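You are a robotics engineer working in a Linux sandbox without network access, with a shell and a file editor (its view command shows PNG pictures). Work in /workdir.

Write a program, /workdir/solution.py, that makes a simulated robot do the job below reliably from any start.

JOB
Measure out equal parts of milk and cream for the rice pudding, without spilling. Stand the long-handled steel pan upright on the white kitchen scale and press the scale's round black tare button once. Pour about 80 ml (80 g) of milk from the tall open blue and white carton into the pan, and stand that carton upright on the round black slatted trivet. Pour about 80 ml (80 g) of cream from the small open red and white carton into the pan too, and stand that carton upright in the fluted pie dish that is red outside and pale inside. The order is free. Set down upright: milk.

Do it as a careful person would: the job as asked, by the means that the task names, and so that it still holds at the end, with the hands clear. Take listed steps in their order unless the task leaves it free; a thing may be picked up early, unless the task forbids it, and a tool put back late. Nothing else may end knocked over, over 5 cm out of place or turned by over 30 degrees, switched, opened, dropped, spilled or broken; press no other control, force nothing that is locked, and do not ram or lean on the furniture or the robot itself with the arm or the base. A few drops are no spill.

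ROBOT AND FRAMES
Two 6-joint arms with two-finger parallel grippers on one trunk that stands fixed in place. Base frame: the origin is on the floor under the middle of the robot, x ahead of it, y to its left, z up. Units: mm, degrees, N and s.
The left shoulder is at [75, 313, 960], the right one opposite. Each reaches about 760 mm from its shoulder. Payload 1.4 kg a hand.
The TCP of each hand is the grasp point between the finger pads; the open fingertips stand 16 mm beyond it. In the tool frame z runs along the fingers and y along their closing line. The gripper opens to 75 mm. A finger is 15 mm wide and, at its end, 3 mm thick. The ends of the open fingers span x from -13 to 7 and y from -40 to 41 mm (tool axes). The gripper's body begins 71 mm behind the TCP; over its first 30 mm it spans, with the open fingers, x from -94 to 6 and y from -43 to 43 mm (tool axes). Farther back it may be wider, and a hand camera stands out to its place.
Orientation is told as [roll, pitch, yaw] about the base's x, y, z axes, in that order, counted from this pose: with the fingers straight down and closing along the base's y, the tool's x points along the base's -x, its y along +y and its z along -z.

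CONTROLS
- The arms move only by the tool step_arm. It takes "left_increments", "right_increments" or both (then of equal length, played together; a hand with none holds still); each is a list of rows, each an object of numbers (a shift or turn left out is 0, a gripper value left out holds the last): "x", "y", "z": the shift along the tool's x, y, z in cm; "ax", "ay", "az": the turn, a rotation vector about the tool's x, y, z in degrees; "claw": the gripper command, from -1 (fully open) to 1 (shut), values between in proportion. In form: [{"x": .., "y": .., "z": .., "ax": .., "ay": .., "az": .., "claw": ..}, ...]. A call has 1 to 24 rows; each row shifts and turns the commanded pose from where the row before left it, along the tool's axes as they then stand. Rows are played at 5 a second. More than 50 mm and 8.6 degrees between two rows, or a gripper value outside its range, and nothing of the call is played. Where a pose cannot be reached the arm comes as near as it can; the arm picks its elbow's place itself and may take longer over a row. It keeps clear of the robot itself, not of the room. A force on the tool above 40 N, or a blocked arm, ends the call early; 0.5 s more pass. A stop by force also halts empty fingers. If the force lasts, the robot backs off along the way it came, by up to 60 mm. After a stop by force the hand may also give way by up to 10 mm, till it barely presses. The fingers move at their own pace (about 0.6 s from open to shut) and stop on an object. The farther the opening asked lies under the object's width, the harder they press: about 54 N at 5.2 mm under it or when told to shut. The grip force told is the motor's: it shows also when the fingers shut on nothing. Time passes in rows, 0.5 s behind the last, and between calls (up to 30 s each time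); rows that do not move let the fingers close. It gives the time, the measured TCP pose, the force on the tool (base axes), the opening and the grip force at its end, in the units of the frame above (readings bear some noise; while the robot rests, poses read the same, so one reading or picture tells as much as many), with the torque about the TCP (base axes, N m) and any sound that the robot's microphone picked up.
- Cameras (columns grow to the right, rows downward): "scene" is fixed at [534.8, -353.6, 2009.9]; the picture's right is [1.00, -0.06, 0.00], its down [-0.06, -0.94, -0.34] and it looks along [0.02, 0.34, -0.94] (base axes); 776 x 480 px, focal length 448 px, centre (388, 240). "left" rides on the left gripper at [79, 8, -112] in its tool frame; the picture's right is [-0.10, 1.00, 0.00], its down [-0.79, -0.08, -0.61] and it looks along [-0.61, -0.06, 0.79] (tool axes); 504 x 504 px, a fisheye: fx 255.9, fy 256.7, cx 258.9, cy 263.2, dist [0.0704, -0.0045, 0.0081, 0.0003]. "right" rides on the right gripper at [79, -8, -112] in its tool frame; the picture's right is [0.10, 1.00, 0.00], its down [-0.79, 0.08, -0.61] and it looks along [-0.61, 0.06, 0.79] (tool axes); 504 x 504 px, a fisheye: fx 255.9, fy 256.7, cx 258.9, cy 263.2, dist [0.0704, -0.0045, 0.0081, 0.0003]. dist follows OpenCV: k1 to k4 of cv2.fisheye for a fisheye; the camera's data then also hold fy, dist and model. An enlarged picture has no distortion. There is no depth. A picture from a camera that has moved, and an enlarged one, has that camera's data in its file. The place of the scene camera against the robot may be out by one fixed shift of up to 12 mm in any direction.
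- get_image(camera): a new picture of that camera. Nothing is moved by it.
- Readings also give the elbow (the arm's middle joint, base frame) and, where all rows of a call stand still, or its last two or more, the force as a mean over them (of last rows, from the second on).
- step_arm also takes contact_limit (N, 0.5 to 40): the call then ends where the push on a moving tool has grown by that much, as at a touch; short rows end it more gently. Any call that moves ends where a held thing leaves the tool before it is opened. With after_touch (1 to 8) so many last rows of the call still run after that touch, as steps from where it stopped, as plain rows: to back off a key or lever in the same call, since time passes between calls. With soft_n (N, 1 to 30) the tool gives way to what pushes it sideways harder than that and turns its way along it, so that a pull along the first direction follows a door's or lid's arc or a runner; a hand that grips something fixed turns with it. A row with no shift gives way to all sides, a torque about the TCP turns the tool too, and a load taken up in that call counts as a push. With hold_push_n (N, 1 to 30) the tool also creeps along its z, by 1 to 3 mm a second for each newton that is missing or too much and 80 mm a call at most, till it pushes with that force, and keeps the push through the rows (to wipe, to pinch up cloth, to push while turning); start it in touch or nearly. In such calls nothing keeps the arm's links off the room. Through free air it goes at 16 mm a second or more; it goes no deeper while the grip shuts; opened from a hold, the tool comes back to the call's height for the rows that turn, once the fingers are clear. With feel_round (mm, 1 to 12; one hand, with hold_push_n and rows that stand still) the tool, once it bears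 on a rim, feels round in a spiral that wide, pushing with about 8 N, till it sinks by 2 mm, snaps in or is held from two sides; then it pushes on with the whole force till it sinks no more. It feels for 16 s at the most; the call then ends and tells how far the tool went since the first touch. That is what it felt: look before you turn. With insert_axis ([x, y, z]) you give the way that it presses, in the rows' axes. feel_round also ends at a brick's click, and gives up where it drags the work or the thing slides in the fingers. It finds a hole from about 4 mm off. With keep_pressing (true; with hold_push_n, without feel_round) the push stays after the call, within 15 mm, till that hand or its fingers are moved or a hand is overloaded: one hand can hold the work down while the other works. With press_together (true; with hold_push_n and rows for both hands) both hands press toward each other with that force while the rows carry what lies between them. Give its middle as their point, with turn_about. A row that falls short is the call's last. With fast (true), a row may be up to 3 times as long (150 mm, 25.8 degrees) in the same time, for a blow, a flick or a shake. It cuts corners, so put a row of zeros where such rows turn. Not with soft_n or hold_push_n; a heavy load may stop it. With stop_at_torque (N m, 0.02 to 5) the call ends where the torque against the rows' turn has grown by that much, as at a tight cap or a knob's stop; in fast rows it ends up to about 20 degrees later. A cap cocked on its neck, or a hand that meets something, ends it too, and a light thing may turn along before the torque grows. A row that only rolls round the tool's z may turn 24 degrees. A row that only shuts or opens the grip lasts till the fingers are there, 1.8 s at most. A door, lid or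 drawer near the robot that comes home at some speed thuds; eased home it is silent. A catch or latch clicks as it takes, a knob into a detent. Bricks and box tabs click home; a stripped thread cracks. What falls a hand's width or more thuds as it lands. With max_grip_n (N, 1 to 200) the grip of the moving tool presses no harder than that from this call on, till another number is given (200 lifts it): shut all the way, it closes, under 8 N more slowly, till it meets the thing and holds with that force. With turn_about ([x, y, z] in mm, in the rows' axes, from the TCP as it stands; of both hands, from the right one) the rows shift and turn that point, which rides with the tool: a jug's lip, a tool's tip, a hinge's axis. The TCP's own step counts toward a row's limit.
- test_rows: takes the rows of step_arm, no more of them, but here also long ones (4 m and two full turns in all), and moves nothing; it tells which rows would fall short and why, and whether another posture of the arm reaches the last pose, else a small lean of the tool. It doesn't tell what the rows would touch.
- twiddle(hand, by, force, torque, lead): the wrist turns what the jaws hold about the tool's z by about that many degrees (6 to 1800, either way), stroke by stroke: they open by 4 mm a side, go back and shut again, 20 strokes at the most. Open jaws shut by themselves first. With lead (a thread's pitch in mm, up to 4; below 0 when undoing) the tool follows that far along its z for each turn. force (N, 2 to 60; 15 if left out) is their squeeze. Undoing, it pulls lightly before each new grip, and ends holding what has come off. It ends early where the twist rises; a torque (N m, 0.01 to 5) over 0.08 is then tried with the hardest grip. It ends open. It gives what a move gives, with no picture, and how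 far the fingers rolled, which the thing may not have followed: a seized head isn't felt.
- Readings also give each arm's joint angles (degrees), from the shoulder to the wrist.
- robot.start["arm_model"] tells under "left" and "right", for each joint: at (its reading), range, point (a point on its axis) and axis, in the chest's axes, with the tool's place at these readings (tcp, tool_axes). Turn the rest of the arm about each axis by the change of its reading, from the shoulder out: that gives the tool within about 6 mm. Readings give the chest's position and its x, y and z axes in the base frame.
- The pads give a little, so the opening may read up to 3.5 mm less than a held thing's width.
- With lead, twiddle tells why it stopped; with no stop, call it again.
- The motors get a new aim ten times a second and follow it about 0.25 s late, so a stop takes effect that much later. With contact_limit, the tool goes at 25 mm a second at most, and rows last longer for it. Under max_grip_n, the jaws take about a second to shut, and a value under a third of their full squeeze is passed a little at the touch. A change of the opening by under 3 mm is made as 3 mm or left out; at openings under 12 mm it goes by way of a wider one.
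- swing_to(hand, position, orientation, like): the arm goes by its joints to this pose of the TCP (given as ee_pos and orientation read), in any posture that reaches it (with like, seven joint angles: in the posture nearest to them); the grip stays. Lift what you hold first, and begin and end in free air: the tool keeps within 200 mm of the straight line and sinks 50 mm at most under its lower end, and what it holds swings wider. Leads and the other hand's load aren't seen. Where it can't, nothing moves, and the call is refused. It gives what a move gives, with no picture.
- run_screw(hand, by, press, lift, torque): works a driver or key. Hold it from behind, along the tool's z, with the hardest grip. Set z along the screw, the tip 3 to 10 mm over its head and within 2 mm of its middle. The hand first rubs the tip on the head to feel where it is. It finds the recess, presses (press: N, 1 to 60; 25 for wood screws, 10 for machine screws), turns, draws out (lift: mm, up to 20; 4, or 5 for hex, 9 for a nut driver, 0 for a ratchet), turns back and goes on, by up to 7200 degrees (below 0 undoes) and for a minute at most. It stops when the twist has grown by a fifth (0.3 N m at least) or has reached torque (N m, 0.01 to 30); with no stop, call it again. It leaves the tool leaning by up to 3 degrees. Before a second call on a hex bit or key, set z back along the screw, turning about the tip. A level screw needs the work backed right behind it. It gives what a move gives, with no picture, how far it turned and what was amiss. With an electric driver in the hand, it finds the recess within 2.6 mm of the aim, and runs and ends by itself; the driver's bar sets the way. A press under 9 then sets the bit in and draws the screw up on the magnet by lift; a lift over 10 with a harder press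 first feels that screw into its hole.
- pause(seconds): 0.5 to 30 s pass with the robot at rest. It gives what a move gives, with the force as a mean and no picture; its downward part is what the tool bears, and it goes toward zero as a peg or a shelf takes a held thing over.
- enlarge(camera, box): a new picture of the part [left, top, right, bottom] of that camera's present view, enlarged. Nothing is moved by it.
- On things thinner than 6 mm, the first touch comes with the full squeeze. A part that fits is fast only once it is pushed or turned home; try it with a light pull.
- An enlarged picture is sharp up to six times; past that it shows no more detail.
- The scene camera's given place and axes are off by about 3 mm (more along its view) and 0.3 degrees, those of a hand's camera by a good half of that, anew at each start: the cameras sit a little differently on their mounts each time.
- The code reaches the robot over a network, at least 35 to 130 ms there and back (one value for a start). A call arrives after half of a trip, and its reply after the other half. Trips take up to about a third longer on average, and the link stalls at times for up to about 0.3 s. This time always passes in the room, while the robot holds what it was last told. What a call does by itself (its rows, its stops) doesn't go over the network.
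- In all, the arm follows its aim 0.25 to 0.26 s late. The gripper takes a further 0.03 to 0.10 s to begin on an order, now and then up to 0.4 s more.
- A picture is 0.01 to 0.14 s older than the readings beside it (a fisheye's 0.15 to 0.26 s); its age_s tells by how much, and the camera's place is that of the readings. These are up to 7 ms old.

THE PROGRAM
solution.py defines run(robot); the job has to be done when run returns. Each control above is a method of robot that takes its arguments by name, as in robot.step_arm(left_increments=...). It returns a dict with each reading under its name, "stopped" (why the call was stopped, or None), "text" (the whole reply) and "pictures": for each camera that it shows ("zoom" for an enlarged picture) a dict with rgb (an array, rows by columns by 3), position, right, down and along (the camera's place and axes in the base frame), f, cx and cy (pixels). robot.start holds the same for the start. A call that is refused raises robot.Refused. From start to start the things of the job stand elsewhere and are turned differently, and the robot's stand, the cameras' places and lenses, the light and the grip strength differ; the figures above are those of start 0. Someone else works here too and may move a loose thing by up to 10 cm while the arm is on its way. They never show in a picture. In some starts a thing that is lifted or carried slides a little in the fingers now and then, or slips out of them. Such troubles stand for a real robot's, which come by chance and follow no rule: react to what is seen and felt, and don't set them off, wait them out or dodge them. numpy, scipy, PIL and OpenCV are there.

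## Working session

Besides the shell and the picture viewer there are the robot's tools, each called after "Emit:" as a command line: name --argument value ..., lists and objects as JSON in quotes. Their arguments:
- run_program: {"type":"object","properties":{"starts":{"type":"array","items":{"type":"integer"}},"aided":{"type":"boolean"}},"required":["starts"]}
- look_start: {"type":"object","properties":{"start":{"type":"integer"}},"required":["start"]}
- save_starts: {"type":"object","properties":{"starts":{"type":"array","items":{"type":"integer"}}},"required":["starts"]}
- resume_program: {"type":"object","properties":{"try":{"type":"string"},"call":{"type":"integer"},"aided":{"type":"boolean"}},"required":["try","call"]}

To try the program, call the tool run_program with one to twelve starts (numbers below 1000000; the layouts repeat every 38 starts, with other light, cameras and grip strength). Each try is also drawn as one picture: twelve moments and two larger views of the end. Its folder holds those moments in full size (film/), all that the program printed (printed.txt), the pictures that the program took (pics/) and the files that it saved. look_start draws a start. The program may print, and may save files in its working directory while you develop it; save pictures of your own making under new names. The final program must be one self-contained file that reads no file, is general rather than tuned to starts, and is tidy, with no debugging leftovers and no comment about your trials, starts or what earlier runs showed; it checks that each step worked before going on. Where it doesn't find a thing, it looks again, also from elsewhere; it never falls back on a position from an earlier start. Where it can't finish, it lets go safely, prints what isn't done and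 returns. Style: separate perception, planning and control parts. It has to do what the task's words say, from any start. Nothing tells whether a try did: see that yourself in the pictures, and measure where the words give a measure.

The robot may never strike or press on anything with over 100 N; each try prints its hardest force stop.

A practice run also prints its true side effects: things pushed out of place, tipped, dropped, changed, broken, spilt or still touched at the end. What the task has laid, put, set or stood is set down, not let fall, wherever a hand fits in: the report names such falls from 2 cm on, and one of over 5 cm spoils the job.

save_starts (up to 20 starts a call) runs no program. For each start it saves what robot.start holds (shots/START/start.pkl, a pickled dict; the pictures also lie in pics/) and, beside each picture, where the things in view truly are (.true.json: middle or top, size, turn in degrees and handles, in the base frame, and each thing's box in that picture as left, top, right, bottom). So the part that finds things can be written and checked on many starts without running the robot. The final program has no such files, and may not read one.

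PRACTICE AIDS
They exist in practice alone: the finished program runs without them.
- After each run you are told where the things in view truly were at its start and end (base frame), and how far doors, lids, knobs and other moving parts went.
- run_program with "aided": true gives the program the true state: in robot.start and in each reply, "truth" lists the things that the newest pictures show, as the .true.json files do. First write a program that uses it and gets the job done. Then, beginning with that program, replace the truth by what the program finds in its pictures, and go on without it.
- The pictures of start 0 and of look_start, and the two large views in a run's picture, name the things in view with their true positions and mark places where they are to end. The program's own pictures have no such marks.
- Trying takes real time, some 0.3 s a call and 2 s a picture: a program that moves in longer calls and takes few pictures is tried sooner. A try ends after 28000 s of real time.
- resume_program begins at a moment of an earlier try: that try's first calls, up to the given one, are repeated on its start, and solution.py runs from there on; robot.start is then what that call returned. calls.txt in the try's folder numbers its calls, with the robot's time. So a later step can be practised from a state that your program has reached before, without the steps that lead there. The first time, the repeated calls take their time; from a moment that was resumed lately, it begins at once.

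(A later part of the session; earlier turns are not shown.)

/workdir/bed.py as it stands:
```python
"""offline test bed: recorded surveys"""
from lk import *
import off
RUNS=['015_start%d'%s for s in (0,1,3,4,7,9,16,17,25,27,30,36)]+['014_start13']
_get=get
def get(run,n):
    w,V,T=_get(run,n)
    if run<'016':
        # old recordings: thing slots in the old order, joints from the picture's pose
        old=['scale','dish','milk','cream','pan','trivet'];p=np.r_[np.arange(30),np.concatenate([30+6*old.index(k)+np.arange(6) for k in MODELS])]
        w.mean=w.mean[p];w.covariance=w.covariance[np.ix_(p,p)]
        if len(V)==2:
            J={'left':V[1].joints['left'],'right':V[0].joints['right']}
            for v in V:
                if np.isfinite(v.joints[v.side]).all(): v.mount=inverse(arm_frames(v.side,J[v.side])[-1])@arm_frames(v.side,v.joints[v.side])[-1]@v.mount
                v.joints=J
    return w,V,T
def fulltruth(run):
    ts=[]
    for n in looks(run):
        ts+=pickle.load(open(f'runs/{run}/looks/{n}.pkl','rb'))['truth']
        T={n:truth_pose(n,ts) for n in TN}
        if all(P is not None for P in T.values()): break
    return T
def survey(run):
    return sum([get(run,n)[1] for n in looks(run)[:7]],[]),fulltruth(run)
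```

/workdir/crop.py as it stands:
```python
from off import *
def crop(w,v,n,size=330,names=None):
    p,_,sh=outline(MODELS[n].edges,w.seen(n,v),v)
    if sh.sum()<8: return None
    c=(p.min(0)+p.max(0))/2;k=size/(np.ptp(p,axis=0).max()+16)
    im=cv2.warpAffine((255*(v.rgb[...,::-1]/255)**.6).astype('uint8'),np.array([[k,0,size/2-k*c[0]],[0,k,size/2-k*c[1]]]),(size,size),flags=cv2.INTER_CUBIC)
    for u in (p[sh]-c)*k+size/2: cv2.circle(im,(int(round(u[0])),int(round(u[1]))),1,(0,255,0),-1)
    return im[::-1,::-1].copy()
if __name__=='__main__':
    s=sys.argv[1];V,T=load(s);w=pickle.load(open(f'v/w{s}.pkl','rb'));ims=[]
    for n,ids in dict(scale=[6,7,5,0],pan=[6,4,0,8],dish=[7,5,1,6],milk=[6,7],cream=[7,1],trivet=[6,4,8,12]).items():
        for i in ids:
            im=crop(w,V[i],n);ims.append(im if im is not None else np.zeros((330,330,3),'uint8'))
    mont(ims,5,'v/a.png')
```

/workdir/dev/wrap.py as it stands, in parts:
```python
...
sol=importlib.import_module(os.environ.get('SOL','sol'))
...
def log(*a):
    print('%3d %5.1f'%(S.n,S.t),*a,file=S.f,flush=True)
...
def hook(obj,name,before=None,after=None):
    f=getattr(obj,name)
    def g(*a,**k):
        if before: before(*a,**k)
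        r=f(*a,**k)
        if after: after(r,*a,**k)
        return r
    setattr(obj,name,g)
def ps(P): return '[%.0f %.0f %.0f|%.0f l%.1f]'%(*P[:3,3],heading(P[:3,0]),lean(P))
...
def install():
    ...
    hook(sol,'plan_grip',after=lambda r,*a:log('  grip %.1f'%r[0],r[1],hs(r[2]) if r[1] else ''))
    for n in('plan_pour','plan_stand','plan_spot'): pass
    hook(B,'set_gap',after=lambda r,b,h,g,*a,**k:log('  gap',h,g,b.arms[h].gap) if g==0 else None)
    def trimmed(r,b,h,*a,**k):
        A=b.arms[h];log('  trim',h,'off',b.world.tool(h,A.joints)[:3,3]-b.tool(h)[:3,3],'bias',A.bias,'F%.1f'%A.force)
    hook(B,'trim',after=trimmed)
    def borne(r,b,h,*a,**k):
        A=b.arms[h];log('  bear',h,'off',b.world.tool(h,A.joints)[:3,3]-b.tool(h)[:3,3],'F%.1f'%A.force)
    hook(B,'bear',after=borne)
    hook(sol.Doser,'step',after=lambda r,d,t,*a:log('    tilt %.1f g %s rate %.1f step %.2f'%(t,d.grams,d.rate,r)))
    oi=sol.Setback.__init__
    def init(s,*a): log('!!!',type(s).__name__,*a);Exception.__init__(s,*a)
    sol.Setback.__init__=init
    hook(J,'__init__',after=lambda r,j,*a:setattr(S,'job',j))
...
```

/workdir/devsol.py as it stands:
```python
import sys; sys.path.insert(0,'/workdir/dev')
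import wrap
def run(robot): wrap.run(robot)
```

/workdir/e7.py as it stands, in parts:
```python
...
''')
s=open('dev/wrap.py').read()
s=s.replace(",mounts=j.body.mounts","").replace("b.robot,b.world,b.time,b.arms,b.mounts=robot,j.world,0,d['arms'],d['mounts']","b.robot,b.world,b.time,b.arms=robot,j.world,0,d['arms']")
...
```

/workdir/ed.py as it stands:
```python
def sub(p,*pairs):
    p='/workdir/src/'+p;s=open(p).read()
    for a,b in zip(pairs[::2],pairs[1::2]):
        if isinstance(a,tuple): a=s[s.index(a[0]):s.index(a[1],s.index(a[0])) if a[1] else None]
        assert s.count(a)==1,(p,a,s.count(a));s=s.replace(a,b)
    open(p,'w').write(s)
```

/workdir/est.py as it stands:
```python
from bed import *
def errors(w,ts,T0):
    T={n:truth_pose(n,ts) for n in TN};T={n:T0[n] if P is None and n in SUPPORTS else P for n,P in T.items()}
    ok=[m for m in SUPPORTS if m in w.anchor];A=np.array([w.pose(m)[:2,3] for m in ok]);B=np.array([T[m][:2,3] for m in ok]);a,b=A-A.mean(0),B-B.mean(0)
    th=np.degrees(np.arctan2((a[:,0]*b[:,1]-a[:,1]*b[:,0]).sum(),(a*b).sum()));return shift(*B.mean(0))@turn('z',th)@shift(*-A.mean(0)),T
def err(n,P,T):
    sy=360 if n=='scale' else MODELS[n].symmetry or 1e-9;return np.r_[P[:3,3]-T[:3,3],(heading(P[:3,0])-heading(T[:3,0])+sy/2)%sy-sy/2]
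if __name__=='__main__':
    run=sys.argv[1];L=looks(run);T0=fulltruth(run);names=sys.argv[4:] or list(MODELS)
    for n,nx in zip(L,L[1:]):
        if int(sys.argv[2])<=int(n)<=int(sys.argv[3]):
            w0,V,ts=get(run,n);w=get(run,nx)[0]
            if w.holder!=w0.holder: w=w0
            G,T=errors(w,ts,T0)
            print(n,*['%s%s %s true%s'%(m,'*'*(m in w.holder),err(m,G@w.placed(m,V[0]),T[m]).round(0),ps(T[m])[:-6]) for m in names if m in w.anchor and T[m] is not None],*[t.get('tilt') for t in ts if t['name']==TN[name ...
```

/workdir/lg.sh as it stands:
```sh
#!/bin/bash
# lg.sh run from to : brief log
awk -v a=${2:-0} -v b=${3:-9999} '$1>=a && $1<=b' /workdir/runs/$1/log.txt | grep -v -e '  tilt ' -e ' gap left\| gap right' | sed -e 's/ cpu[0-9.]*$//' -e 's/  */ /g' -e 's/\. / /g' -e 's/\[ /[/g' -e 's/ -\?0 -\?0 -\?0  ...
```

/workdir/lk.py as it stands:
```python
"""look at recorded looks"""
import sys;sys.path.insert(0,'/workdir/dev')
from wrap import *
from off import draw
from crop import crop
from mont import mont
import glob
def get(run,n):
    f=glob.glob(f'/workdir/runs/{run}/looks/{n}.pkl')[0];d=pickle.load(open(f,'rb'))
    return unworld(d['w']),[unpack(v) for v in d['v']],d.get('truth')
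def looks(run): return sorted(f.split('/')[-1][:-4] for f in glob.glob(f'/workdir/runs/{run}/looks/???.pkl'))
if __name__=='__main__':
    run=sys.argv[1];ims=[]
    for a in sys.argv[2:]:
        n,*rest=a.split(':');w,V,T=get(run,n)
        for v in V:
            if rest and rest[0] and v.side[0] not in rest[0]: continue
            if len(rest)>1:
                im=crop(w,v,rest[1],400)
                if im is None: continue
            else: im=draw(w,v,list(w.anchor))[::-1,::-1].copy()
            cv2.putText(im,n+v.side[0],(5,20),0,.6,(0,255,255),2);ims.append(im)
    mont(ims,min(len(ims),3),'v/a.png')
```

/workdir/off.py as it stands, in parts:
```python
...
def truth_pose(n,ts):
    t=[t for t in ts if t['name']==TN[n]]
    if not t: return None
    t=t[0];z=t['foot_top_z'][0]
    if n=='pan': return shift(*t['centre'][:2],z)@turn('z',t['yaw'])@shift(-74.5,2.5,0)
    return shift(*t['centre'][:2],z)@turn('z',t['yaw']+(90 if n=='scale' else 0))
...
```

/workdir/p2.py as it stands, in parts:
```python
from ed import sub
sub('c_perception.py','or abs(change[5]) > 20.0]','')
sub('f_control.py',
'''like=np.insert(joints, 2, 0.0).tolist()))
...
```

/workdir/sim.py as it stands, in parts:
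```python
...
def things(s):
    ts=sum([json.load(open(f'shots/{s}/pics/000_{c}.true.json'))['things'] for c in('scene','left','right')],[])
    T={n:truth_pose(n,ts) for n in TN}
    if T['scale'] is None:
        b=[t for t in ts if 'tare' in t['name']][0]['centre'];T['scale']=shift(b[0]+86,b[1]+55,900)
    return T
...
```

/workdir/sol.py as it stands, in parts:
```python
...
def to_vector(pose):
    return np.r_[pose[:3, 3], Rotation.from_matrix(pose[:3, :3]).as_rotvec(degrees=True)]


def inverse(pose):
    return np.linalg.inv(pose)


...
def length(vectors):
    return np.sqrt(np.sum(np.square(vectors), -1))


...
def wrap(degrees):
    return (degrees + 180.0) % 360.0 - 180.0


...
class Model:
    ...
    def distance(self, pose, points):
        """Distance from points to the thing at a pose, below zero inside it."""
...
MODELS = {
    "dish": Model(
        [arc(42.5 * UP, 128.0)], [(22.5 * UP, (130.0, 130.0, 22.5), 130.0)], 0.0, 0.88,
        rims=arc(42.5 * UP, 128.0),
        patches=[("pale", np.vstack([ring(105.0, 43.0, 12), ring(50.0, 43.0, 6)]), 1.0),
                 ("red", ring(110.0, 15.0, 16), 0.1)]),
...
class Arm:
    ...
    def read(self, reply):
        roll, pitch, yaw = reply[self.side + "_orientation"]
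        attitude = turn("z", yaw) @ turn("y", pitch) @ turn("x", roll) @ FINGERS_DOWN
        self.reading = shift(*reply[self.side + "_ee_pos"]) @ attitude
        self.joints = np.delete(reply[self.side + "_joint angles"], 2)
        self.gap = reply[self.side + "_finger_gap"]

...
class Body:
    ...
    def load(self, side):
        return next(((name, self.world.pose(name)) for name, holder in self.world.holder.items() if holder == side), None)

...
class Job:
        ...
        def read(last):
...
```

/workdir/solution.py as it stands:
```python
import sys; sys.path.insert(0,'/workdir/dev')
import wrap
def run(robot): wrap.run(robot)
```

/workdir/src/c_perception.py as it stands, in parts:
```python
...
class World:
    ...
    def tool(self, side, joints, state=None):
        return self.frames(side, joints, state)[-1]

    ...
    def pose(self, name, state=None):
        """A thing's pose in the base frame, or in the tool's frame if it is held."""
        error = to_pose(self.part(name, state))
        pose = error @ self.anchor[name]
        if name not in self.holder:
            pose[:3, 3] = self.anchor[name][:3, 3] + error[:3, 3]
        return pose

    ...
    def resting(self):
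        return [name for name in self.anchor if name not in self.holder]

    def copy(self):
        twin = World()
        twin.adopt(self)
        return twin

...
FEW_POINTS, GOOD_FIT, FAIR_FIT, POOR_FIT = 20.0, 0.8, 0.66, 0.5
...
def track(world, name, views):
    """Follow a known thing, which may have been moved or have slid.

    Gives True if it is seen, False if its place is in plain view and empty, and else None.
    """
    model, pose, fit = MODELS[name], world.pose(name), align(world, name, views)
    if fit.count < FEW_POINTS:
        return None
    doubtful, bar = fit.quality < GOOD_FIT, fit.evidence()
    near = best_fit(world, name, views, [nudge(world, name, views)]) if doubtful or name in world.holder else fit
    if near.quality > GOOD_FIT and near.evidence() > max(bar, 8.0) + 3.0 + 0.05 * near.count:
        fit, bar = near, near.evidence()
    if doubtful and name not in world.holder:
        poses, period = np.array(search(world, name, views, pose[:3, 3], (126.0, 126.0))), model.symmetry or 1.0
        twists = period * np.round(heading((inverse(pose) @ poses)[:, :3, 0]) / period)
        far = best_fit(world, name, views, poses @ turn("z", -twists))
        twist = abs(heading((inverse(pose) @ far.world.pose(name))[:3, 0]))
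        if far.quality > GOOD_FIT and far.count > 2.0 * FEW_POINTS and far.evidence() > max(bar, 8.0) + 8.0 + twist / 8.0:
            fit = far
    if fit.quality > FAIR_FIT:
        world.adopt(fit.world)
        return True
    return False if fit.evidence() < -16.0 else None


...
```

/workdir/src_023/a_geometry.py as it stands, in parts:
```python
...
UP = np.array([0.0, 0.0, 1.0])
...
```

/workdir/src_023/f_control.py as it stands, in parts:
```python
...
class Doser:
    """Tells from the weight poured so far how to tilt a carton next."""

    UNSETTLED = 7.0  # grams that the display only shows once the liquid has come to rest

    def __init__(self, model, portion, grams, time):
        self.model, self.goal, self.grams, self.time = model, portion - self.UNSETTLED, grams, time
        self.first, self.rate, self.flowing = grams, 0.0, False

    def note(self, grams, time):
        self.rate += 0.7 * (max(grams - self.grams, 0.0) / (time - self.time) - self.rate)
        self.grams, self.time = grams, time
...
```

View /workdir/v/a.png

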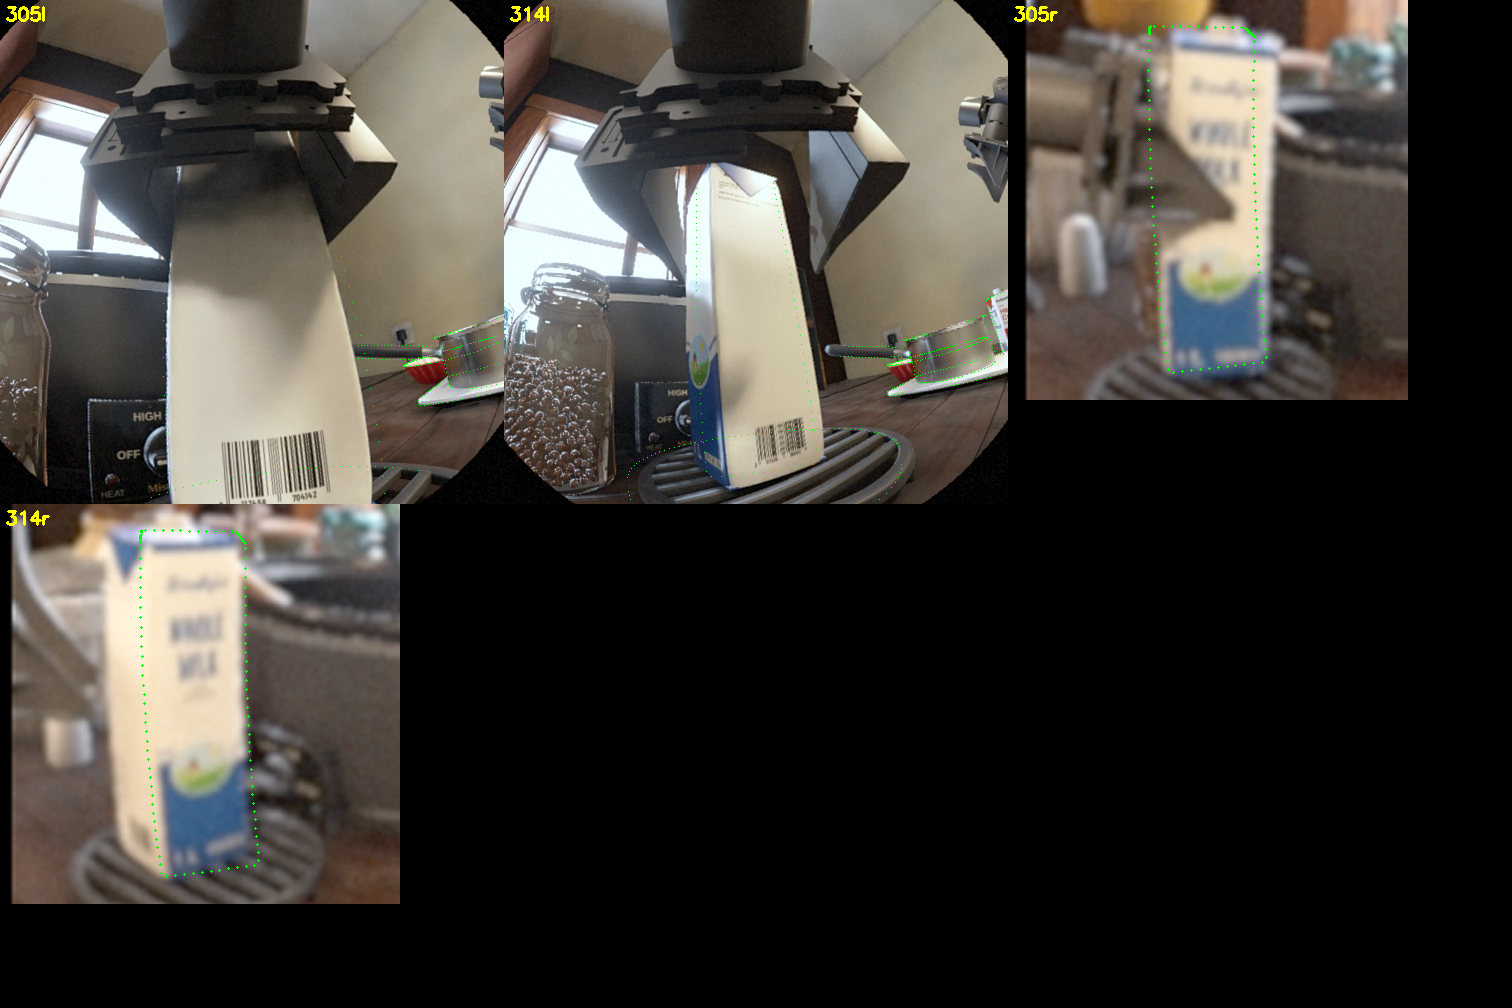

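```bash
cd /workdir && W=190 ./lg.sh 023_start20 160 296 | grep look; python est.py 023_start20 160 305 milk | cut -c1-130; for r in runs/023_start*; do echo $r $(grep -B0 'held.*true tilt' $r/log.txt | grep -o 'l[0-9.]*\] F.* true tilt [0-9]*' | awk '{gsub(/[l\]]/,"",$1); printf "%.0f/%s ",$1,$NF}'); done
```

```text
160 225.7 look dis 52:110 mil 119:109 cre 53:97 sca 106:102 pan 134:82 tri 50:92 
174 241.4 look PRI 0:100 dis 52:111 cre 53:97 sca 86:100 pan 122:84 tri 34:115 Dmil[-0 -0.1 2.3 -3.3 0 -0 ] Dl[-0.9 -1 -1.5] held[617 41 943|77 l2.2] F2.1 gap66.8 true tilt 2
178 245.9 look PRI 0:100 dis 68:94 cre 51:106 sca 106:107 pan 138:101 tri 36:117 held[617 42 944|77 l2.3] F2.1 gap66.8 true tilt 2
183 249.7 look PRI 0:100 dis 68:97 cre 50:110 sca 96:108 pan 137:109 tri 25:96 held[569 27 953|81 l0.1] F2.1 gap66.8 true tilt 3
189 258.3 look PRI 0:100 dis 85:93 cre 67:112 sca 129:108 pan 179:100 tri 12:136 Ddis[-1.4 1.6 0.1 0 0 0.1] Dcre[-1.2 2.1 0.1 0 0 -0.6] Dsca[-1.4 1.9 0 -0 -0 0.3] Dpan[-0.4 3.6 -0.2 0 0 -0.2
295 328.6 look PRI 0:100 dis 68:96 cre 50:114 sca 96:104 pan 127:108 tri 25:100 Dmil[0 0.6 1.3 -1.5 0 0 ] held[564 27 953|81 l1.3] F1.5 gap66.5 true tilt 3
160 milk [-3. -2. -0.  0.] true[628 38 900|-13 0
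166 milk* [-4. -1.  0.  1.] true[628 36 900|-14 1
174 milk* [-5. -0.  5. -0.] true[624 38 938|-13 2
178 milk* [-5. -0.  5. -0.] true[624 38 939|-13 2
183 milk* [-11.  -3.   6.   0.] true[582 26 947|-9 3
189 milk* [-20.  82.  35. -14.] true[583 8 945|-1 49
295 milk* [-9. -4.  7. -0.] true[577 25 946|-9 3
299 milk* [-10.   1.   8.   0.] true[627 229 945|-31 4
305 milk* [-8.  1.  8. -0.] true[627 231 935|-31 4
runs/023_start18 2/2 1/1 2/1 2/1 2/2 1/2 0/1 1/1 1/1 1/1 11/2 101/45 74/49 74/49
runs/023_start19 1/2 1/1 2/1 2/1 2/1 2/1 0/2 0/1 1/1 2/0 48/47 1/2 0/2 0/3 0/1 0/1 0/1 0/1 0/1 0/1 0/1 0/1 0/1 0/1 0/1 0/1 48/48 1/1 0/1 0/0 0/1 0/0 0/0
runs/023_start20 2/2 3/1 2/0 2/2 1/2 1/1 2/2 2/2 0/3 48/49 1/3 0/4 0/4 2/2 2/2 1/0 0/0 1/0 0/0 0/0 0/0 0/0 1/0 1/0 1/0 1/0 1/0 1/0 1/0 1/0 1/0 1/0 1/2 0/2 47/49 1/1 1/0 0/2 0/2 0/2 0/2
runs/023_start21 2/2 1/2 0/1 1/1 1/1 0/1 0/2 0/2 1/2 0/1 48/49 0/1 0/1 0/1 1/1 1/1 1/1 1/1 0/1 0/1 48/48 1/1 1/1 1/1 1/1
runs/023_start22 2/1 2/1 1/1 0/1 1/1 0/1 1/1 1/1 0/0 48/48 3/4 0/1 0/1 2/2 2/2 2/2 0/1 0/1 0/1 48/48 0/1 1/0 1/1 0/0 1/1 0/0
runs/023_start23 3/2 2/1 1/1 1/0 0/0 0/1 0/1 1/1 1/1 1/1 127/48 101/55
runs/023_start24 1/0 1/0 0/0 0/0 0/1 0/1 0/1 0/1 1/2 48/49 0/1 1/1 0/0 0/0 0/0 0/0 48/48 0/0 0/0 1/1 0/1 0/0
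runs/023_start26 1/0 2/0 2/0 2/2 1/2 0/2 0/1 1/1 1/1 1/1 0/1 48/47 0/0 0/0 1/0 0/1 0/1 1/1 48/48 0/1 0/1 1/1 1/1 0/1
runs/023_start28 0/1 0/1 1/1 1/1 1/2 0/2 1/1 1/1 0/1 48/49 0/0 0/0 0/0 0/0 0/0 0/0 0/1 0/0 48/49 0/0 1/1 2/1 1/1
runs/023_start31 1/1 0/0 2/3 3/3 5/6 5/5 0/0 0/1 0/1 0/0 48/48 0/0 0/0 0/0 1/1 1/1 2/1 1/1 48/48 0/2 0/2 1/2 1/1
runs/023_start32 0/2 0/2 1/2 1/1 2/1 1/3 0/0 0/0 1/1 48/47 18/1 17/1
runs/023_start67 2/2 1/1 1/1 1/3 0/2 1/2 1/2 0/1 48/48 0/1 0/1 1/1 1/1 1/1 1/1 1/0 1/1 1/1 1/1 1/1 1/1 1/1 1/1 1/1 1/2 48/48 0/1 0/1 0/1 0/1 0/1
```

```bash
cd /workdir && for r in runs/023_start* runs/019_start*; do echo $r $(tail -1 $r/log.txt | grep -o '{.*}') zero: $(awk '/POUR cream/{f=1} f&&/weigh/{print $NF; exit}' $r/log.txt) last: $(grep weigh $r/log.txt | tail -3 | awk '{print $NF}'); done; cat src/b_models.py src/d_display.py
```

```text
runs/023_start18 {} zero: last: 389 0 0
runs/023_start19 {'milk': 81, 'cream': 82} zero: 81 last: 146 151 163
runs/023_start20 {'milk': 85, 'cream': 80} zero: 85 last: 148 155 165
runs/023_start21 {'milk': 83, 'cream': 81} zero: 83 last: 151 155 164
runs/023_start22 {'milk': 83, 'cream': 80} zero: 83 last: 148 152 163
runs/023_start23 {} zero: last: 389 0 0
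runs/023_start24 {'milk': 83, 'cream': 80} zero: 83 last: 147 152 163
runs/023_start26 {'milk': 82, 'cream': 81} zero: 82 last: 148 152 163
runs/023_start28 {'milk': 82, 'cream': 80} zero: 82 last: 149 152 162
runs/023_start31 {'milk': 82, 'cream': 80} zero: 82 last: 147 152 162
runs/023_start32 {'milk': 83} zero: last: 71 73 83
runs/023_start67 {'milk': 83, 'cream': 80} zero: 83 last: 150 154 163
runs/019_start0 {'milk': 82, 'cream': 80} zero: 82 last: 148 153 162
runs/019_start16 {'milk': 83} zero: last: 71 72 83
runs/019_start30 {'milk': 84, 'cream': 80} zero: 84 last: 151 154 164
runs/019_start40 {'milk': 83, 'cream': 79} zero: 83 last: 147 152 162
runs/019_start43 {'milk': 81, 'cream': 79} zero: 81 last: 144 149 160
runs/019_start44 {'milk': 80, 'cream': 80} zero: 80 last: 144 149 160
runs/019_start46 {'milk': 82, 'cream': 79} zero: 82 last: 144 150 161
runs/019_start48 {'milk': 84, 'cream': 79} zero: 84 last: 147 152 163
runs/019_start50 {'milk': 83, 'cream': 80} zero: 83 last: 151 154 163
runs/019_start52 {} zero: last: 389 0
runs/019_start53 {'milk': 82, 'cream': 79} zero: 82 last: 144 150 161
runs/019_start7 {'milk': 82, 'cream': 80} zero: 82 last: 148 152 162

# ---------------------------------------------------------------------------
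# Models of the things: each has its origin in the middle of its foot
# ---------------------------------------------------------------------------

EDGE_STEP = 6.0


def line(start, end, face=UP, next_face=-UP):
    """Edge points as rows of place, tangent and the normals of the two faces."""
    start, end = np.array(start, float), np.array(end, float)
    count = max(2, int(length(end - start) / EDGE_STEP))
    places = start + np.outer((np.arange(count) + 0.5) / count, end - start)
    rest = np.r_[(end - start) / length(end - start), face, next_face]
    return np.c_[places, np.tile(rest, (count, 1))]


def arc(centre, radius, start=0.0, end=360.0, wall=0):
    """A level arc; with wall = 1 or -1 the top or the foot of an outer wall."""
    count = max(3, int(np.radians(end - start) * max(radius, 15.0) / EDGE_STEP))
    angle = np.radians(start + (end - start) * (np.arange(count) + 0.5) / count)
    out = np.c_[np.cos(angle), np.sin(angle), 0 * angle]
    up = np.tile(UP, (count, 1))
    return np.c_[centre + radius * out, np.cross(up, out), up * (wall or 1), out if wall else -up]


def rectangle(centre, depth, width, corner=0.0, wall=0):
    """A level rectangle, with wall as for an arc."""
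    parts, half = [], np.array([depth, width, 0.0]) / 2
    for quarter in range(4):
        out, along = turn("z", 90.0 * quarter)[:3, :2].T
        middle, run = centre + out * half, along * (abs(along) @ half - corner)
        parts.append(line(middle - run, middle + run, UP * (wall or 1), out if wall else -UP))
        if corner:
            parts.append(arc(middle + run - out * corner, corner, 90.0 * quarter, 90.0 * quarter + 90.0, wall))
    return np.vstack(parts)


def rod(start, end, across, depth, sides):
    """The long edges of a round rod, of which two make its outline from any side."""
    start, end = np.array(start, float), np.array(end, float)
    first = np.array([0.0, 1.0, 0.0])
    second = np.cross(end - start, first) / length(end - start)
    angle = np.arange(2 * sides + 1)[:, None] * np.pi / sides
    places = across * np.cos(angle) * first + depth * np.sin(angle) * second
    normals = depth * np.cos(angle) * first + across * np.sin(angle) * second
    return np.vstack([line(start + places[k], end + places[k], normals[k - 1], normals[k + 1])
                      for k in range(1, 2 * sides, 2)])


def lathe(profile):
    """The level edges of a turned body whose profile is given as radii and heights, from its foot up."""
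    profile, parts = np.array(profile, float), []
    runs = np.diff(profile, axis=0)
    for (radius, z), faces in zip(profile[1:], zip(runs, runs[1:])):
        part = arc(z * UP, radius, wall=1)
        parts.append(np.hstack([part[:, :6], *[rise * part[:, 9:] - run * UP for run, rise in faces]]))
    return np.vstack(parts)


def ring(radius, z, count):
    angle = np.linspace(0.0, 2 * np.pi, count, endpoint=False)
    return np.c_[radius * np.cos(angle), radius * np.sin(angle), np.full(count, z)]


def walls(middle, half, rounding):
    """Points on the upright walls of a box with rounded upright edges."""
    half = np.array(half)
    points = np.transpose(table(*[np.linspace(-size, size, int(size / 20.0) + 2) for size in half]))
    points = points[(abs(points[:, :2]) == half[:2]).any(1)]
    core = points[:, :2].clip(rounding - half[:2], half[:2] - rounding)
    out = points[:, :2] - core
    return np.c_[core + out * rounding / (length(out)[:, None] + 1e-9), points[:, 2]] + middle


class Model:
    """What a thing looks like and the room it takes up.

    edges: its outline; solids: boxes with rounded upright edges as (middle, half
    size, rounding); symmetry: the turn after which its outline is the same, 0 for
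    a round thing; crispness: the share of its outline that pictures usually show;
    rims: the part of it that is the same however the thing is turned; patches:
    (colour, points, share of them that show it); mark: (colour, points) that tell
    how it is turned; face: a patch on its surface that bears out a faint outline.
    """

    width = 7.4

    def __init__(self, edges, solids, symmetry, crispness, rims=None, patches=(), mark=None, face=None):
        self.edges, self.solids, self.symmetry, self.crispness = np.vstack(edges), solids, symmetry, crispness
        self.rims, self.patches, self.mark, self.face = rims, patches, mark, face
        self.skin = np.vstack([walls(*solid) for solid in solids])

    def distance(self, pose, points):
        """Distance from points to the thing at a pose, below zero inside it."""
        inside, nearest = carry(inverse(pose), points.reshape(-1, 3)), np.inf
        for middle, half, rounding in self.solids:
            x, y, z = (abs(inside - middle) - half + (rounding, rounding, 0.0)).T
            flat = np.hypot(x.clip(0), y.clip(0)) + np.maximum(x, y).clip(max=0) - rounding
            nearest = np.minimum(nearest, np.hypot(flat.clip(0), z.clip(0)) + np.maximum(flat, z).clip(max=0))
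        return nearest.reshape(points.shape[:-1])


class Carton(Model):
    """An open carton with a short spout in the middle of its flat top."""

    def __init__(self, width, height, colour):
        self.width, self.height = width, height
        self.lip = np.array([10.0, 0.0, height + 13.0])
        edges = [rectangle(0 * UP, width, width, wall=-1), rectangle(height * UP, width, width, wall=1)]
        for quarter in range(4):
            a, b = turn("z", 90.0 * quarter)[:3, :2].T
            edges.append(line((a + b) * width / 2, (a + b) * width / 2 + height * UP, a, b))
        core = np.vstack([ring(0.3 * width, z, 4) for z in np.linspace(0.1, 0.9, 5) * height])
        solids = [(UP * height / 2, (width / 2 + 1, width / 2 + 1, height / 2), 0.0),
                  (UP * (height + 6.5), (12.0, 12.0, 6.5), 12.0)]
        super().__init__(edges, solids, 90.0, 0.76, patches=[(colour + " or pale", core, 1.0), (colour, core, 0.15)])


PAN_RIM, PAN_HEIGHT = 70.0, 72.0
SCALE_TOP, PLATFORM = 18.0, np.array([18.0, 0.0, 18.0])
DISPLAY, BUTTON = np.array([-86.0, 0.0, 18.0]), np.array([-86.0, -55.0, 21.0])
TRIVET_TOP, DISH_FLOOR = 18.0, 7.0
SLATS = np.vstack([ring(radius, TRIVET_TOP, int(radius / 4)) for radius in (25.0, 52.0, 76.0)])
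HANDLE = between(np.array([125.0, 0.0, 66.0]), np.array([200.0, 0.0, 84.0]), np.linspace(0.0, 1.0, 10))
CARTONS = ("milk", "cream")

MODELS = {
    "dish": Model(
        [arc(42.5 * UP, 128.0)], [(22.5 * UP, (130.0, 130.0, 22.5), 130.0)], 0.0, 0.88,
        rims=arc(42.5 * UP, 128.0),
        patches=[("pale", np.vstack([ring(105.0, 43.0, 12), ring(50.0, 43.0, 6)]), 1.0),
                 ("red", ring(110.0, 15.0, 16), 0.1)]),
    "milk": Carton(66.8, 220.5, "blue"),
    "cream": Carton(53.3, 120.5, "red"),
    "scale": Model(
        [rectangle(16.5 * UP, 218.0, 170.0, 17.0, wall=1), rectangle(12.0 * UP, 220.0, 170.0, 17.0, wall=-1),
         rectangle(DISPLAY, 22.0, 60.0), arc(BUTTON - 2.5 * UP, 8.5)],
        [(9.0 * UP, (110.0, 85.0, 9.0), 17.0)], 180.0, 0.9, mark=("spot", ring(4.0, 0.0, 6) + BUTTON),
        patches=[("pale", np.vstack([ring(75.0, SCALE_TOP, 12), ring(35.0, SCALE_TOP, 6)]), 1.0)]),
    "pan": Model(
        [arc(PAN_HEIGHT * UP, PAN_RIM, -60.0, 240.0), rod((105.0, 0.0, 59.0), (205.0, 0.0, 82.0), 14.0, 11.0, 8),
         rod((78.0, 0.0, 54.0), (103.0, 0.0, 58.5), 11.5, 8.5, 8), rod(5.0 * UP, 60.0 * UP, 65.7, 65.7, 24),
         lathe([(0.0, 0.0), (61.0, 0.0), (64.3, 1.5), (65.7, 5.0), (65.7, 60.0)])],
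        [(38.0 * UP, (71.0, 71.0, 38.0), 71.0), ((105.0, 0.0, 60.0), (40.0, 14.0, 18.0), 5.0),
         ((180.0, 0.0, 79.0), (40.0, 17.0, 20.0), 10.0)], 360.0, 0.66,
        rims=arc(PAN_HEIGHT * UP, PAN_RIM), mark=("pale", ring(5.0, 57.0, 6) + (88.0, 0.0, 0.0)),
        face=("neutral", HANDLE, 0.8)),
    "trivet": Model(
        [arc(17.0 * UP, 89.5, wall=1), arc(10.0 * UP, 89.5, wall=-1)],
        [(9.0 * UP, (90.0, 90.0, 9.0), 90.0)], 0.0, 0.7,
        rims=arc(17.0 * UP, 89.5), patches=[("grey", SLATS, 0.9), ("striped", SLATS, 0.6)], face=("grey", SLATS, 0.9)),
}


# The figures 0 to 9 and the "g" of the scale's display, in cells of FONT_CELL mm.
FONT = (
    "                                                                                                               ",
    "   ++++.      .+.     .+##+.    .++++.       .++.  +######+    .+++.  .########.  .+##+.    .++++.             ",
    "  ######.   .###+    .######+  .######+     .###.  #######+   .+####. .########. .######+  .######.            ",
    " +##..##+  +####+    ##+  +##  ###..###     ####.  ##+       .##. +##  ..   +##  ##+  +##. ###..##+            ",
    " ##+  .##  ++ +#+    ++.  .##. ++.  .##.   +#+##.  ##+       ##.            ##.  ##+  .##..##.  .##.  .###+.## ",
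    " ##.  .##.    +#+         +##       +##   .## ##.  ##++++.   ##. ..        +#+   ##+  +## .##.  .##. .###+#### ",
    ".##.  .##.    +#+        .##+    .++##.   ##. ##.  #######+ .##+####.     .##.   .###+##. .##+  .##. +##   ### ",
    ".##.   ##.    +#+       +##+     .###+   +#+  ##.  ###..###..###++###     ##+     +#####.  ###++###+ ##+   +## ",
    ".##.   ##.    +##      +##+       .+### .##   ##.  ..   .##+.##+  .##.   .##.    ##+  +##. .####+##. ##+   .## ",
    " ##.  .##.    +##     +##+          .##++##+++###+       ##+.##.   ##.   +##    .##.   ##+   ... ##. ##+   .## ",
    " ##+  .##     +##    +##.     .+#.   ##++#########.++.  .##+ ##+   ##.   ##+    .##.   ##+  .   .##  ###   +## ",
    " +##..##+   ..+##.. .###+++++..###..+##.      ##. .###..###. +##..+##   .##.     ##+  +##. ###..##+  +##+.+### ",
    "  ######.  +#######+.########. +######+       ##.  +######.   +#####.   .##.     .######+  .######    +####+## ",
    "   ++++.   ++++++++. ++++++++.  .++++.        .+.   .++++.     .+++.    .++       .++++.    .++++      ... .## ",
    "                                                                                                     .++   +## ",
    "                                                                                                     .##+.+##. ",
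    "                                                                                                      .#####.  ",
    "                                                                                                        ..     ",
)
FONT_CELL, FONT_ZOOM = 1.22, 3
GLYPHS = np.split(cv2.resize(np.float32([[" .+#".index(cell) for cell in row] for row in FONT]), None,
                             fx=FONT_ZOOM, fy=FONT_ZOOM), 10 * FONT_ZOOM * np.arange(1, 11), axis=1)


def display_ink(world, view, size):
    """The display seen square on at the font's scale, as the share of light that the ink takes."""
    down, right = (np.mgrid[:28 * FONT_ZOOM, :60 * FONT_ZOOM] / FONT_ZOOM - [[[14]], [[30]]]) * FONT_CELL * size
    points = DISPLAY - np.dstack([down, right, 0 * down])
    pixels = view.pixels(carry(world.seen("scale", view), points))
    return ink(sample(cv2.GaussianBlur(view.rgb.mean(2, np.float32), (0, 0), 1.0), pixels), 4 * FONT_ZOOM + 1)


def read_display(world, view):
    """The grams that the display shows, or None if it is not legible."""
    readings = []
    for count, size in ((1, 1.0), (2, 1.0), (3, 0.915)):
        display = display_ink(world, view, size)
        fits = [cv2.matchTemplate(display, glyph, cv2.TM_CCOEFF_NORMED)[FONT_ZOOM:9 * FONT_ZOOM] for glyph in GLYPHS]
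        columns = (22.5 - 5 * count) * FONT_ZOOM + np.arange(-3.5 * FONT_ZOOM, 3.6 * FONT_ZOOM)
        slots = [np.array([fit[:, (columns + 10 * k * FONT_ZOOM).astype(int)] for fit in fits[:10]])
                 for k in range(count)]
        unit = fits[10][:, (columns + (10 * count + 5) * FONT_ZOOM).astype(int)]
        total = unit + sum(slot.max(0) for slot in slots)
        row, column = np.unravel_index(total.argmax(), total.shape)
        figures = [slot[:, row, column] for slot in slots]
        value = int("".join(str(figure.argmax()) for figure in figures))
        clarity = min(unit[row, column], *(figure.max() for figure in figures))
        if clarity > 0.66 and len(str(value)) == count:
            left = int(columns[column])
            dash = display[row + 9 * FONT_ZOOM:row + 10 * FONT_ZOOM, left - 4 * FONT_ZOOM:left - FONT_ZOOM]
            negative = count < 3 and dash.min(1).max() > 0.5 * np.percentile(display, 97)
            readings.append((total.max() - 0.66 * count, -value if negative else value))
    return max(readings)[1] if readings else None
```

```bash
cd /workdir && python - <<'E'
from ed import sub
sub('c_perception.py','''    def copy(self):
''','''    def covered(self, name):
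        """Whether another thing stands on this one."""
        feet = [self.pose(thing)[None, :3, 3] - 3.0 * UP for thing in self.resting()]
        return any(MODELS[name].distance(self.pose(name), foot)[0] < 0.0 for foot in feet)

    def copy(self):
''',"    if fit.count < FEW_POINTS:\n","    if fit.count < FEW_POINTS * (3.0 if world.covered(name) else 1.0):\n")
sub('f_control.py',"    UNSETTLED = 7.0  # grams that the display only shows once the liquid has come to rest","    UNSETTLED = 0.14  # grams that only show once the liquid has come to rest, for each mm of the carton's width",
"        self.model, self.goal, self.grams, self.time = model, portion - self.UNSETTLED, grams, time\n","        self.model, self.goal, self.grams, self.time = model, portion - self.UNSETTLED * model.width, grams, time\n")
E
./build.sh; for r in runs/023_start* runs/019_start*; do awk '/TARE/{f=1} /TAKE/{f=0} f&&/look/' $r/log.txt | grep -o 'sca [0-9]*' | awk '{printf $2" "}'; echo; done | head -30; cat src/a_geometry.py
```

```text
168 171 169 170 
170 172 169 169 
159 161 161 160 
170 170 167 169 
169 172 170 170 
163 165 163 165 
167 170 168 166 
165 170 172 166 170 
169 172 171 168 
160 163 162 160 
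166 169 167 167 
162 165 163 164 
204 177 173 174 174 173 
165 134 150 168 171 171 173 
145 113 132 158 159 159 158 
167 136 169 171 170 168 
140 115 156 156 157 155 
191 163 169 170 171 167 
167 136 167 170 167 166 
160 133 168 169 167 165 
163 135 170 170 169 169 
162 136 178 179 179 175 
124 162 165 166 163 
158 166 143 145 148 148 145 
"""Measure milk and cream into a pan on a kitchen scale.

Units are mm, degrees, N and g. A pose is a 4 x 4 matrix, or a stack of them.
The parts are: geometry, models of the things, perception, planning, control
and the job itself.
"""
import collections
import contextlib
import functools
import itertools

import cv2
import numpy as np
from scipy.optimize import least_squares
from scipy.sparse import csr_matrix
from scipy.sparse.csgraph import dijkstra
from scipy.spatial import ConvexHull, cKDTree
from scipy.spatial.distance import cdist
from scipy.spatial.transform import Rotation


class Trouble(Exception):
    """A step of the job cannot be done."""


class Setback(Trouble):
    """A step has gone wrong in a way that another try may put right."""


class Lost(Setback):
    """The thing that is named is not where it was thought to be."""


# ---------------------------------------------------------------------------
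# Geometry
# ---------------------------------------------------------------------------

SIDES = ("left", "right")
UP = np.array([0.0, 0.0, 1.0])
COUNTER = 900.0
UPPER_ARM, FOREARM, WRIST = 264.0, (245.0, 60.0), 74.0
OPENING = 75.0


def other(side):
    return SIDES[1 - SIDES.index(side)]


def table(*axes):
    """All combinations of the given values, as one array for each."""
    return [part.ravel() for part in np.meshgrid(*axes, indexing="ij")]


def shift(x=0.0, y=0.0, z=0.0):
    offset = np.stack(np.broadcast_arrays(x, y, z), -1)
    pose = np.tile(np.eye(4), offset.shape[:-1] + (1, 1))
    pose[..., :3, 3] = offset
    return pose


def turn(axis, degrees):
    """Rotation about the axis "x", "y" or "z"."""
    angle = np.radians(degrees)
    i, j = {"x": (1, 2), "y": (2, 0), "z": (0, 1)}[axis]
    pose = np.tile(np.eye(4), np.shape(angle) + (1, 1))
    pose[..., i, i] = pose[..., j, j] = np.cos(angle)
    pose[..., j, i] = np.sin(angle)
    pose[..., i, j] = -np.sin(angle)
    return pose


def to_pose(vector):
    """Pose from a position and a rotation vector."""
    pose = shift(*vector[:3])
    pose[:3, :3] = cv2.Rodrigues(np.radians(vector[3:6]))[0]
    return pose


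def to_vector(pose):
    return np.r_[pose[:3, 3], Rotation.from_matrix(pose[:3, :3]).as_rotvec(degrees=True)]


def inverse(pose):
    return np.linalg.inv(pose)


def carry(pose, points):
    """Points given in the frame of a pose, in the frame outside it."""
    return points @ np.swapaxes(pose[..., :3, :3], -1, -2) + pose[..., None, :3, 3]


def length(vectors):
    return np.sqrt(np.sum(np.square(vectors), -1))


def heading(vector):
    return np.degrees(np.arctan2(vector[..., 1], vector[..., 0]))


def wrap(degrees):
    return (degrees + 180.0) % 360.0 - 180.0


def lean(pose):
    return np.degrees(np.arccos(np.clip(pose[..., 2, 2], -1, 1)))


def upright(pose, height):
    """A pose set straight, with its foot at a height."""
    return shift(*pose[:2, 3], height) @ turn("z", heading(pose[:3, 0]))


def between(start, end, parts):
    return start + np.multiply.outer(parts, end - start)


LEVEL_TOOL = turn("y", 90.0)
WRIST_TO_TCP = shift(44.0, 0.0, 166.3)
LENS, FINGERTIP = np.array([79.0, 0.0, -112.0]), np.array([4.0, 0.0, 16.0])


def hand_pose(x=0.0, y=0.0, z=0.0, yaw=0.0, dip=0.0, roll=0.0):
    """The tool at a place, heading for yaw and pointing down by dip."""
    return shift(x, y, z) @ turn("z", yaw) @ turn("y", dip) @ turn("x", roll) @ LEVEL_TOOL


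def hand_state(tool):
    """The six values from which hand_pose makes a tool pose."""
    attitude = Rotation.from_matrix((tool @ LEVEL_TOOL.T)[:3, :3])
    return np.r_[tool[:3, 3], attitude.as_euler("ZYX", degrees=True)]


def arm_frames(side, joints):
    """Shoulder, elbow, forearm end, wrist and tool frames, by the readings."""
    sign = -1.0 if side == "left" else 1.0
    q = np.moveaxis(np.asarray(joints, float), -1, 0)
    shoulder = shift(60.0, -300.0 * sign, 960.0) @ turn("z", sign * q[0]) @ shift(20.0)
    elbow = shoulder @ turn("y", q[1]) @ shift(z=UPPER_ARM) @ turn("y", q[2] - 90.0)
    forearm = elbow @ shift(FOREARM[0], 0.0, FOREARM[1]) @ turn("y", q[3])
    wrist = forearm @ shift(WRIST) @ turn("z", sign * (90.0 - q[4])) @ turn("x", sign * q[5])
    return shoulder, elbow, forearm, wrist, wrist @ LEVEL_TOOL @ WRIST_TO_TCP


def arm_joints(side, tool):
    """Joint angles for tool poses, NaN where they are out of reach."""
    sign = -1.0 if side == "left" else 1.0
    wrist = shift(-60.0, 300.0 * sign, -960.0) @ tool @ inverse(LEVEL_TOOL @ WRIST_TO_TCP)
    swing = heading(wrist[..., :3, 3])
    m = turn("z", -swing) @ wrist
    pitch = np.arctan2(-m[..., 2, 0], m[..., 0, 0])
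    yaw = np.degrees(np.arcsin(np.clip(m[..., 1, 0], -1, 1)))
    roll = np.degrees(np.arctan2(-m[..., 1, 2], m[..., 1, 1]))
    out = m[..., 0, 3] - 20.0 - WRIST * np.cos(pitch)
    up = m[..., 2, 3] + WRIST * np.sin(pitch)
    lower = np.hypot(*FOREARM)
    cosine = (out ** 2 + up ** 2 - UPPER_ARM ** 2 - lower ** 2) / (2 * UPPER_ARM * lower)
    bend = np.arccos(np.where(abs(cosine) <= 1, cosine, np.nan))
    q2 = np.degrees(np.arctan2(out, up) - np.arctan2(lower * np.sin(bend), UPPER_ARM + lower * cosine))
    q3 = np.degrees(bend + np.arctan2(FOREARM[1], FOREARM[0]))
    q4 = wrap(np.degrees(pitch) - q2 - q3 + 90.0)
    return np.stack([sign * swing, q2, q3, q4, 90.0 - sign * yaw, sign * roll], -1)


FINGER_BALLS = 32
COARSE_BALLS = np.r_[0:32:4, 15, 31:54]


def hand_balls(gap):
    """Balls as rows of middle and radius that cover the gripper, its fingers first."""
    finger = []
    for z, count in ((12.0, 2), (0.0, 3), (-14.0, 3), (-30.0, 4), (-50.0, 4)):
        radius = 5.6 - 0.1 * z
        finger += [(x, gap / 2 + radius - 1, z, radius) for x in np.linspace(7 - radius, z - 28 + radius, count)]
    body = [(x, y, -85.0, 18.0) for x in (-78.0, -44.0, -10.0) for y in (-28.0, 0.0, 28.0)]
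    rest = [(-44, 0, -122, 35), (-44, 0, -166, 42), (10, 0, -120, 16), (45, 0, -120, 14), (79, 0, -120, 21)]
    return np.vstack([finger, np.multiply(finger, (1, -1, 1, 1)), body, rest])


def place_balls(pose, balls):
    middles = carry(pose, balls[:, :3])
    return np.concatenate([middles, np.broadcast_to(balls[:, 3:], middles.shape[:-1] + (1,))], -1)


def arm_balls(frames, gap):
    """Balls that cover an arm with the given frames, from the fingers to the elbow."""
    _, elbow, forearm, _, tool = frames
    links = np.array([(x, 0, FOREARM[1], 36) for x in (200, 160, 120, 80, 40)] + [(0, 0, 10, 55)], float)
    return np.concatenate([place_balls(tool, hand_balls(gap)),
                           place_balls(forearm, np.array([(0.0, 0, 0, 45), (WRIST, 0, 25, 42)])),
                           place_balls(elbow, links)], -2)


def ball_distance(points, balls):
    """Distance from points to the nearest of some balls."""
    return (cdist(points.reshape(-1, 3), balls[:, :3]) - balls[:, 3]).min(1).reshape(points.shape[:-1])
```

```bash
cd /workdir && cat > f10.py <<'E'
from lk import *
from sim import things
for run in sorted(x.split('/')[1] for x in glob.glob('runs/0[12]*/looks')):
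    s=int(run.split('start')[1])%38;L=looks(run)
    if len(L)<7: continue
    T=things(s);ts=sum([pickle.load(open(f'runs/{run}/looks/{n}.pkl','rb'))['truth'] for n in L[:7]],[])
    for m in MODELS:
        P=truth_pose(m,ts)
        if P is not None and T[m] is not None and length(P[:2,3]-T[m][:2,3])>3: print(run,m,ps(T[m]),ps(P))
E
python f10.py; cat runs/019_start52/calls.txt | sed -n '176,184p' | cut -c1-200; W=200 ./lg.sh 019_start52 160 190
```

```text
176 231.1 s step_arm
177 233.7 s step_arm
178 235.4 s step_arm
179 237.2 s step_arm
180 241.0 s step_arm
181 242.1 s pause
182 242.2 s get_image
183 242.3 s get_image
184 246.3 s pause
163 217.1 look dis 60:98 mil 153:117 cre 81:112 sca 125:95 pan 154:70/52/53 tri 65:95 Dtri[-2 0.9 -0 -0 0 0.1]
166 222.4 trim left off [0.1 -0.6 4.9] bias [-0.1 -0.2 0 -0.2 -0.2 -0.2] F0.0
169 223.6 look dis 60:98 mil 137:115 cre 56:114 sca 116:96 pan 148:61/49/48 tri 54:88 
172 227.9 trim left off [1.5 -0.5 -1.3] bias [-0.4 0.2 -0.5 0.1 -0.5 -0.2] F0.0
175 229.0 look dis 60:99 mil 128:117 cre 56:115 sca 117:95 pan 151:50/46/45 tri 54:101 
180 241.0 !!! Lost milk
180 241.0 FIND milk
187 247.4 !!! Lost milk
187 247.4 look dis 60:100 mil 153:56/69/107/53 cre 71:116 sca 118:91 pan 150:44/46/45 tri 63:102 dis 60:98 mil 153:52/69/108/58 cre 71:117 sca 118:97 pan 150:54/50/49 tri 63:103 Dmil[-18.4 4.4 0.1 -0.
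187 247.4 FIND milk
190 250.1 look dis 60:98 mil 171:109 cre 71:117 sca 118:97 pan 150:52/48/48 tri 64:100 
190 250.1 route left (481 161 1026|-25 6 0) (459 148 1107|-24 54 0)
```

```bash
cd /workdir && python - <<'E'
p='dev/wrap.py';s=open(p).read()
s=s.replace("    hook(B,'bear',after=borne)\n","""    hook(B,'bear',after=borne)
    def gone(r,b,h,t,speed=sol.NEAR_SPEED):
        if speed<=sol.NEAR_SPEED: log('  go',h,to_vector(inverse(b.tool(h))@b.world.tool(h,b.arms[h].joints)),'gap%.0f'%b.arms[h].gap)
    hook(B,'go',after=gone)
""")
open(p,'w').write(s)
E
python sim.py 0 18 | tail -2; cp devsol.py solution.py; rm -rf src_024; cp -r src src_024
```

```text
18 0 Done: 76 g of milk and 78 g of cream are in the pan.
    t359 calls 177 pics 206 cpu 18 g154 ['l:pan', 'l:milk', 'r:cream']
```

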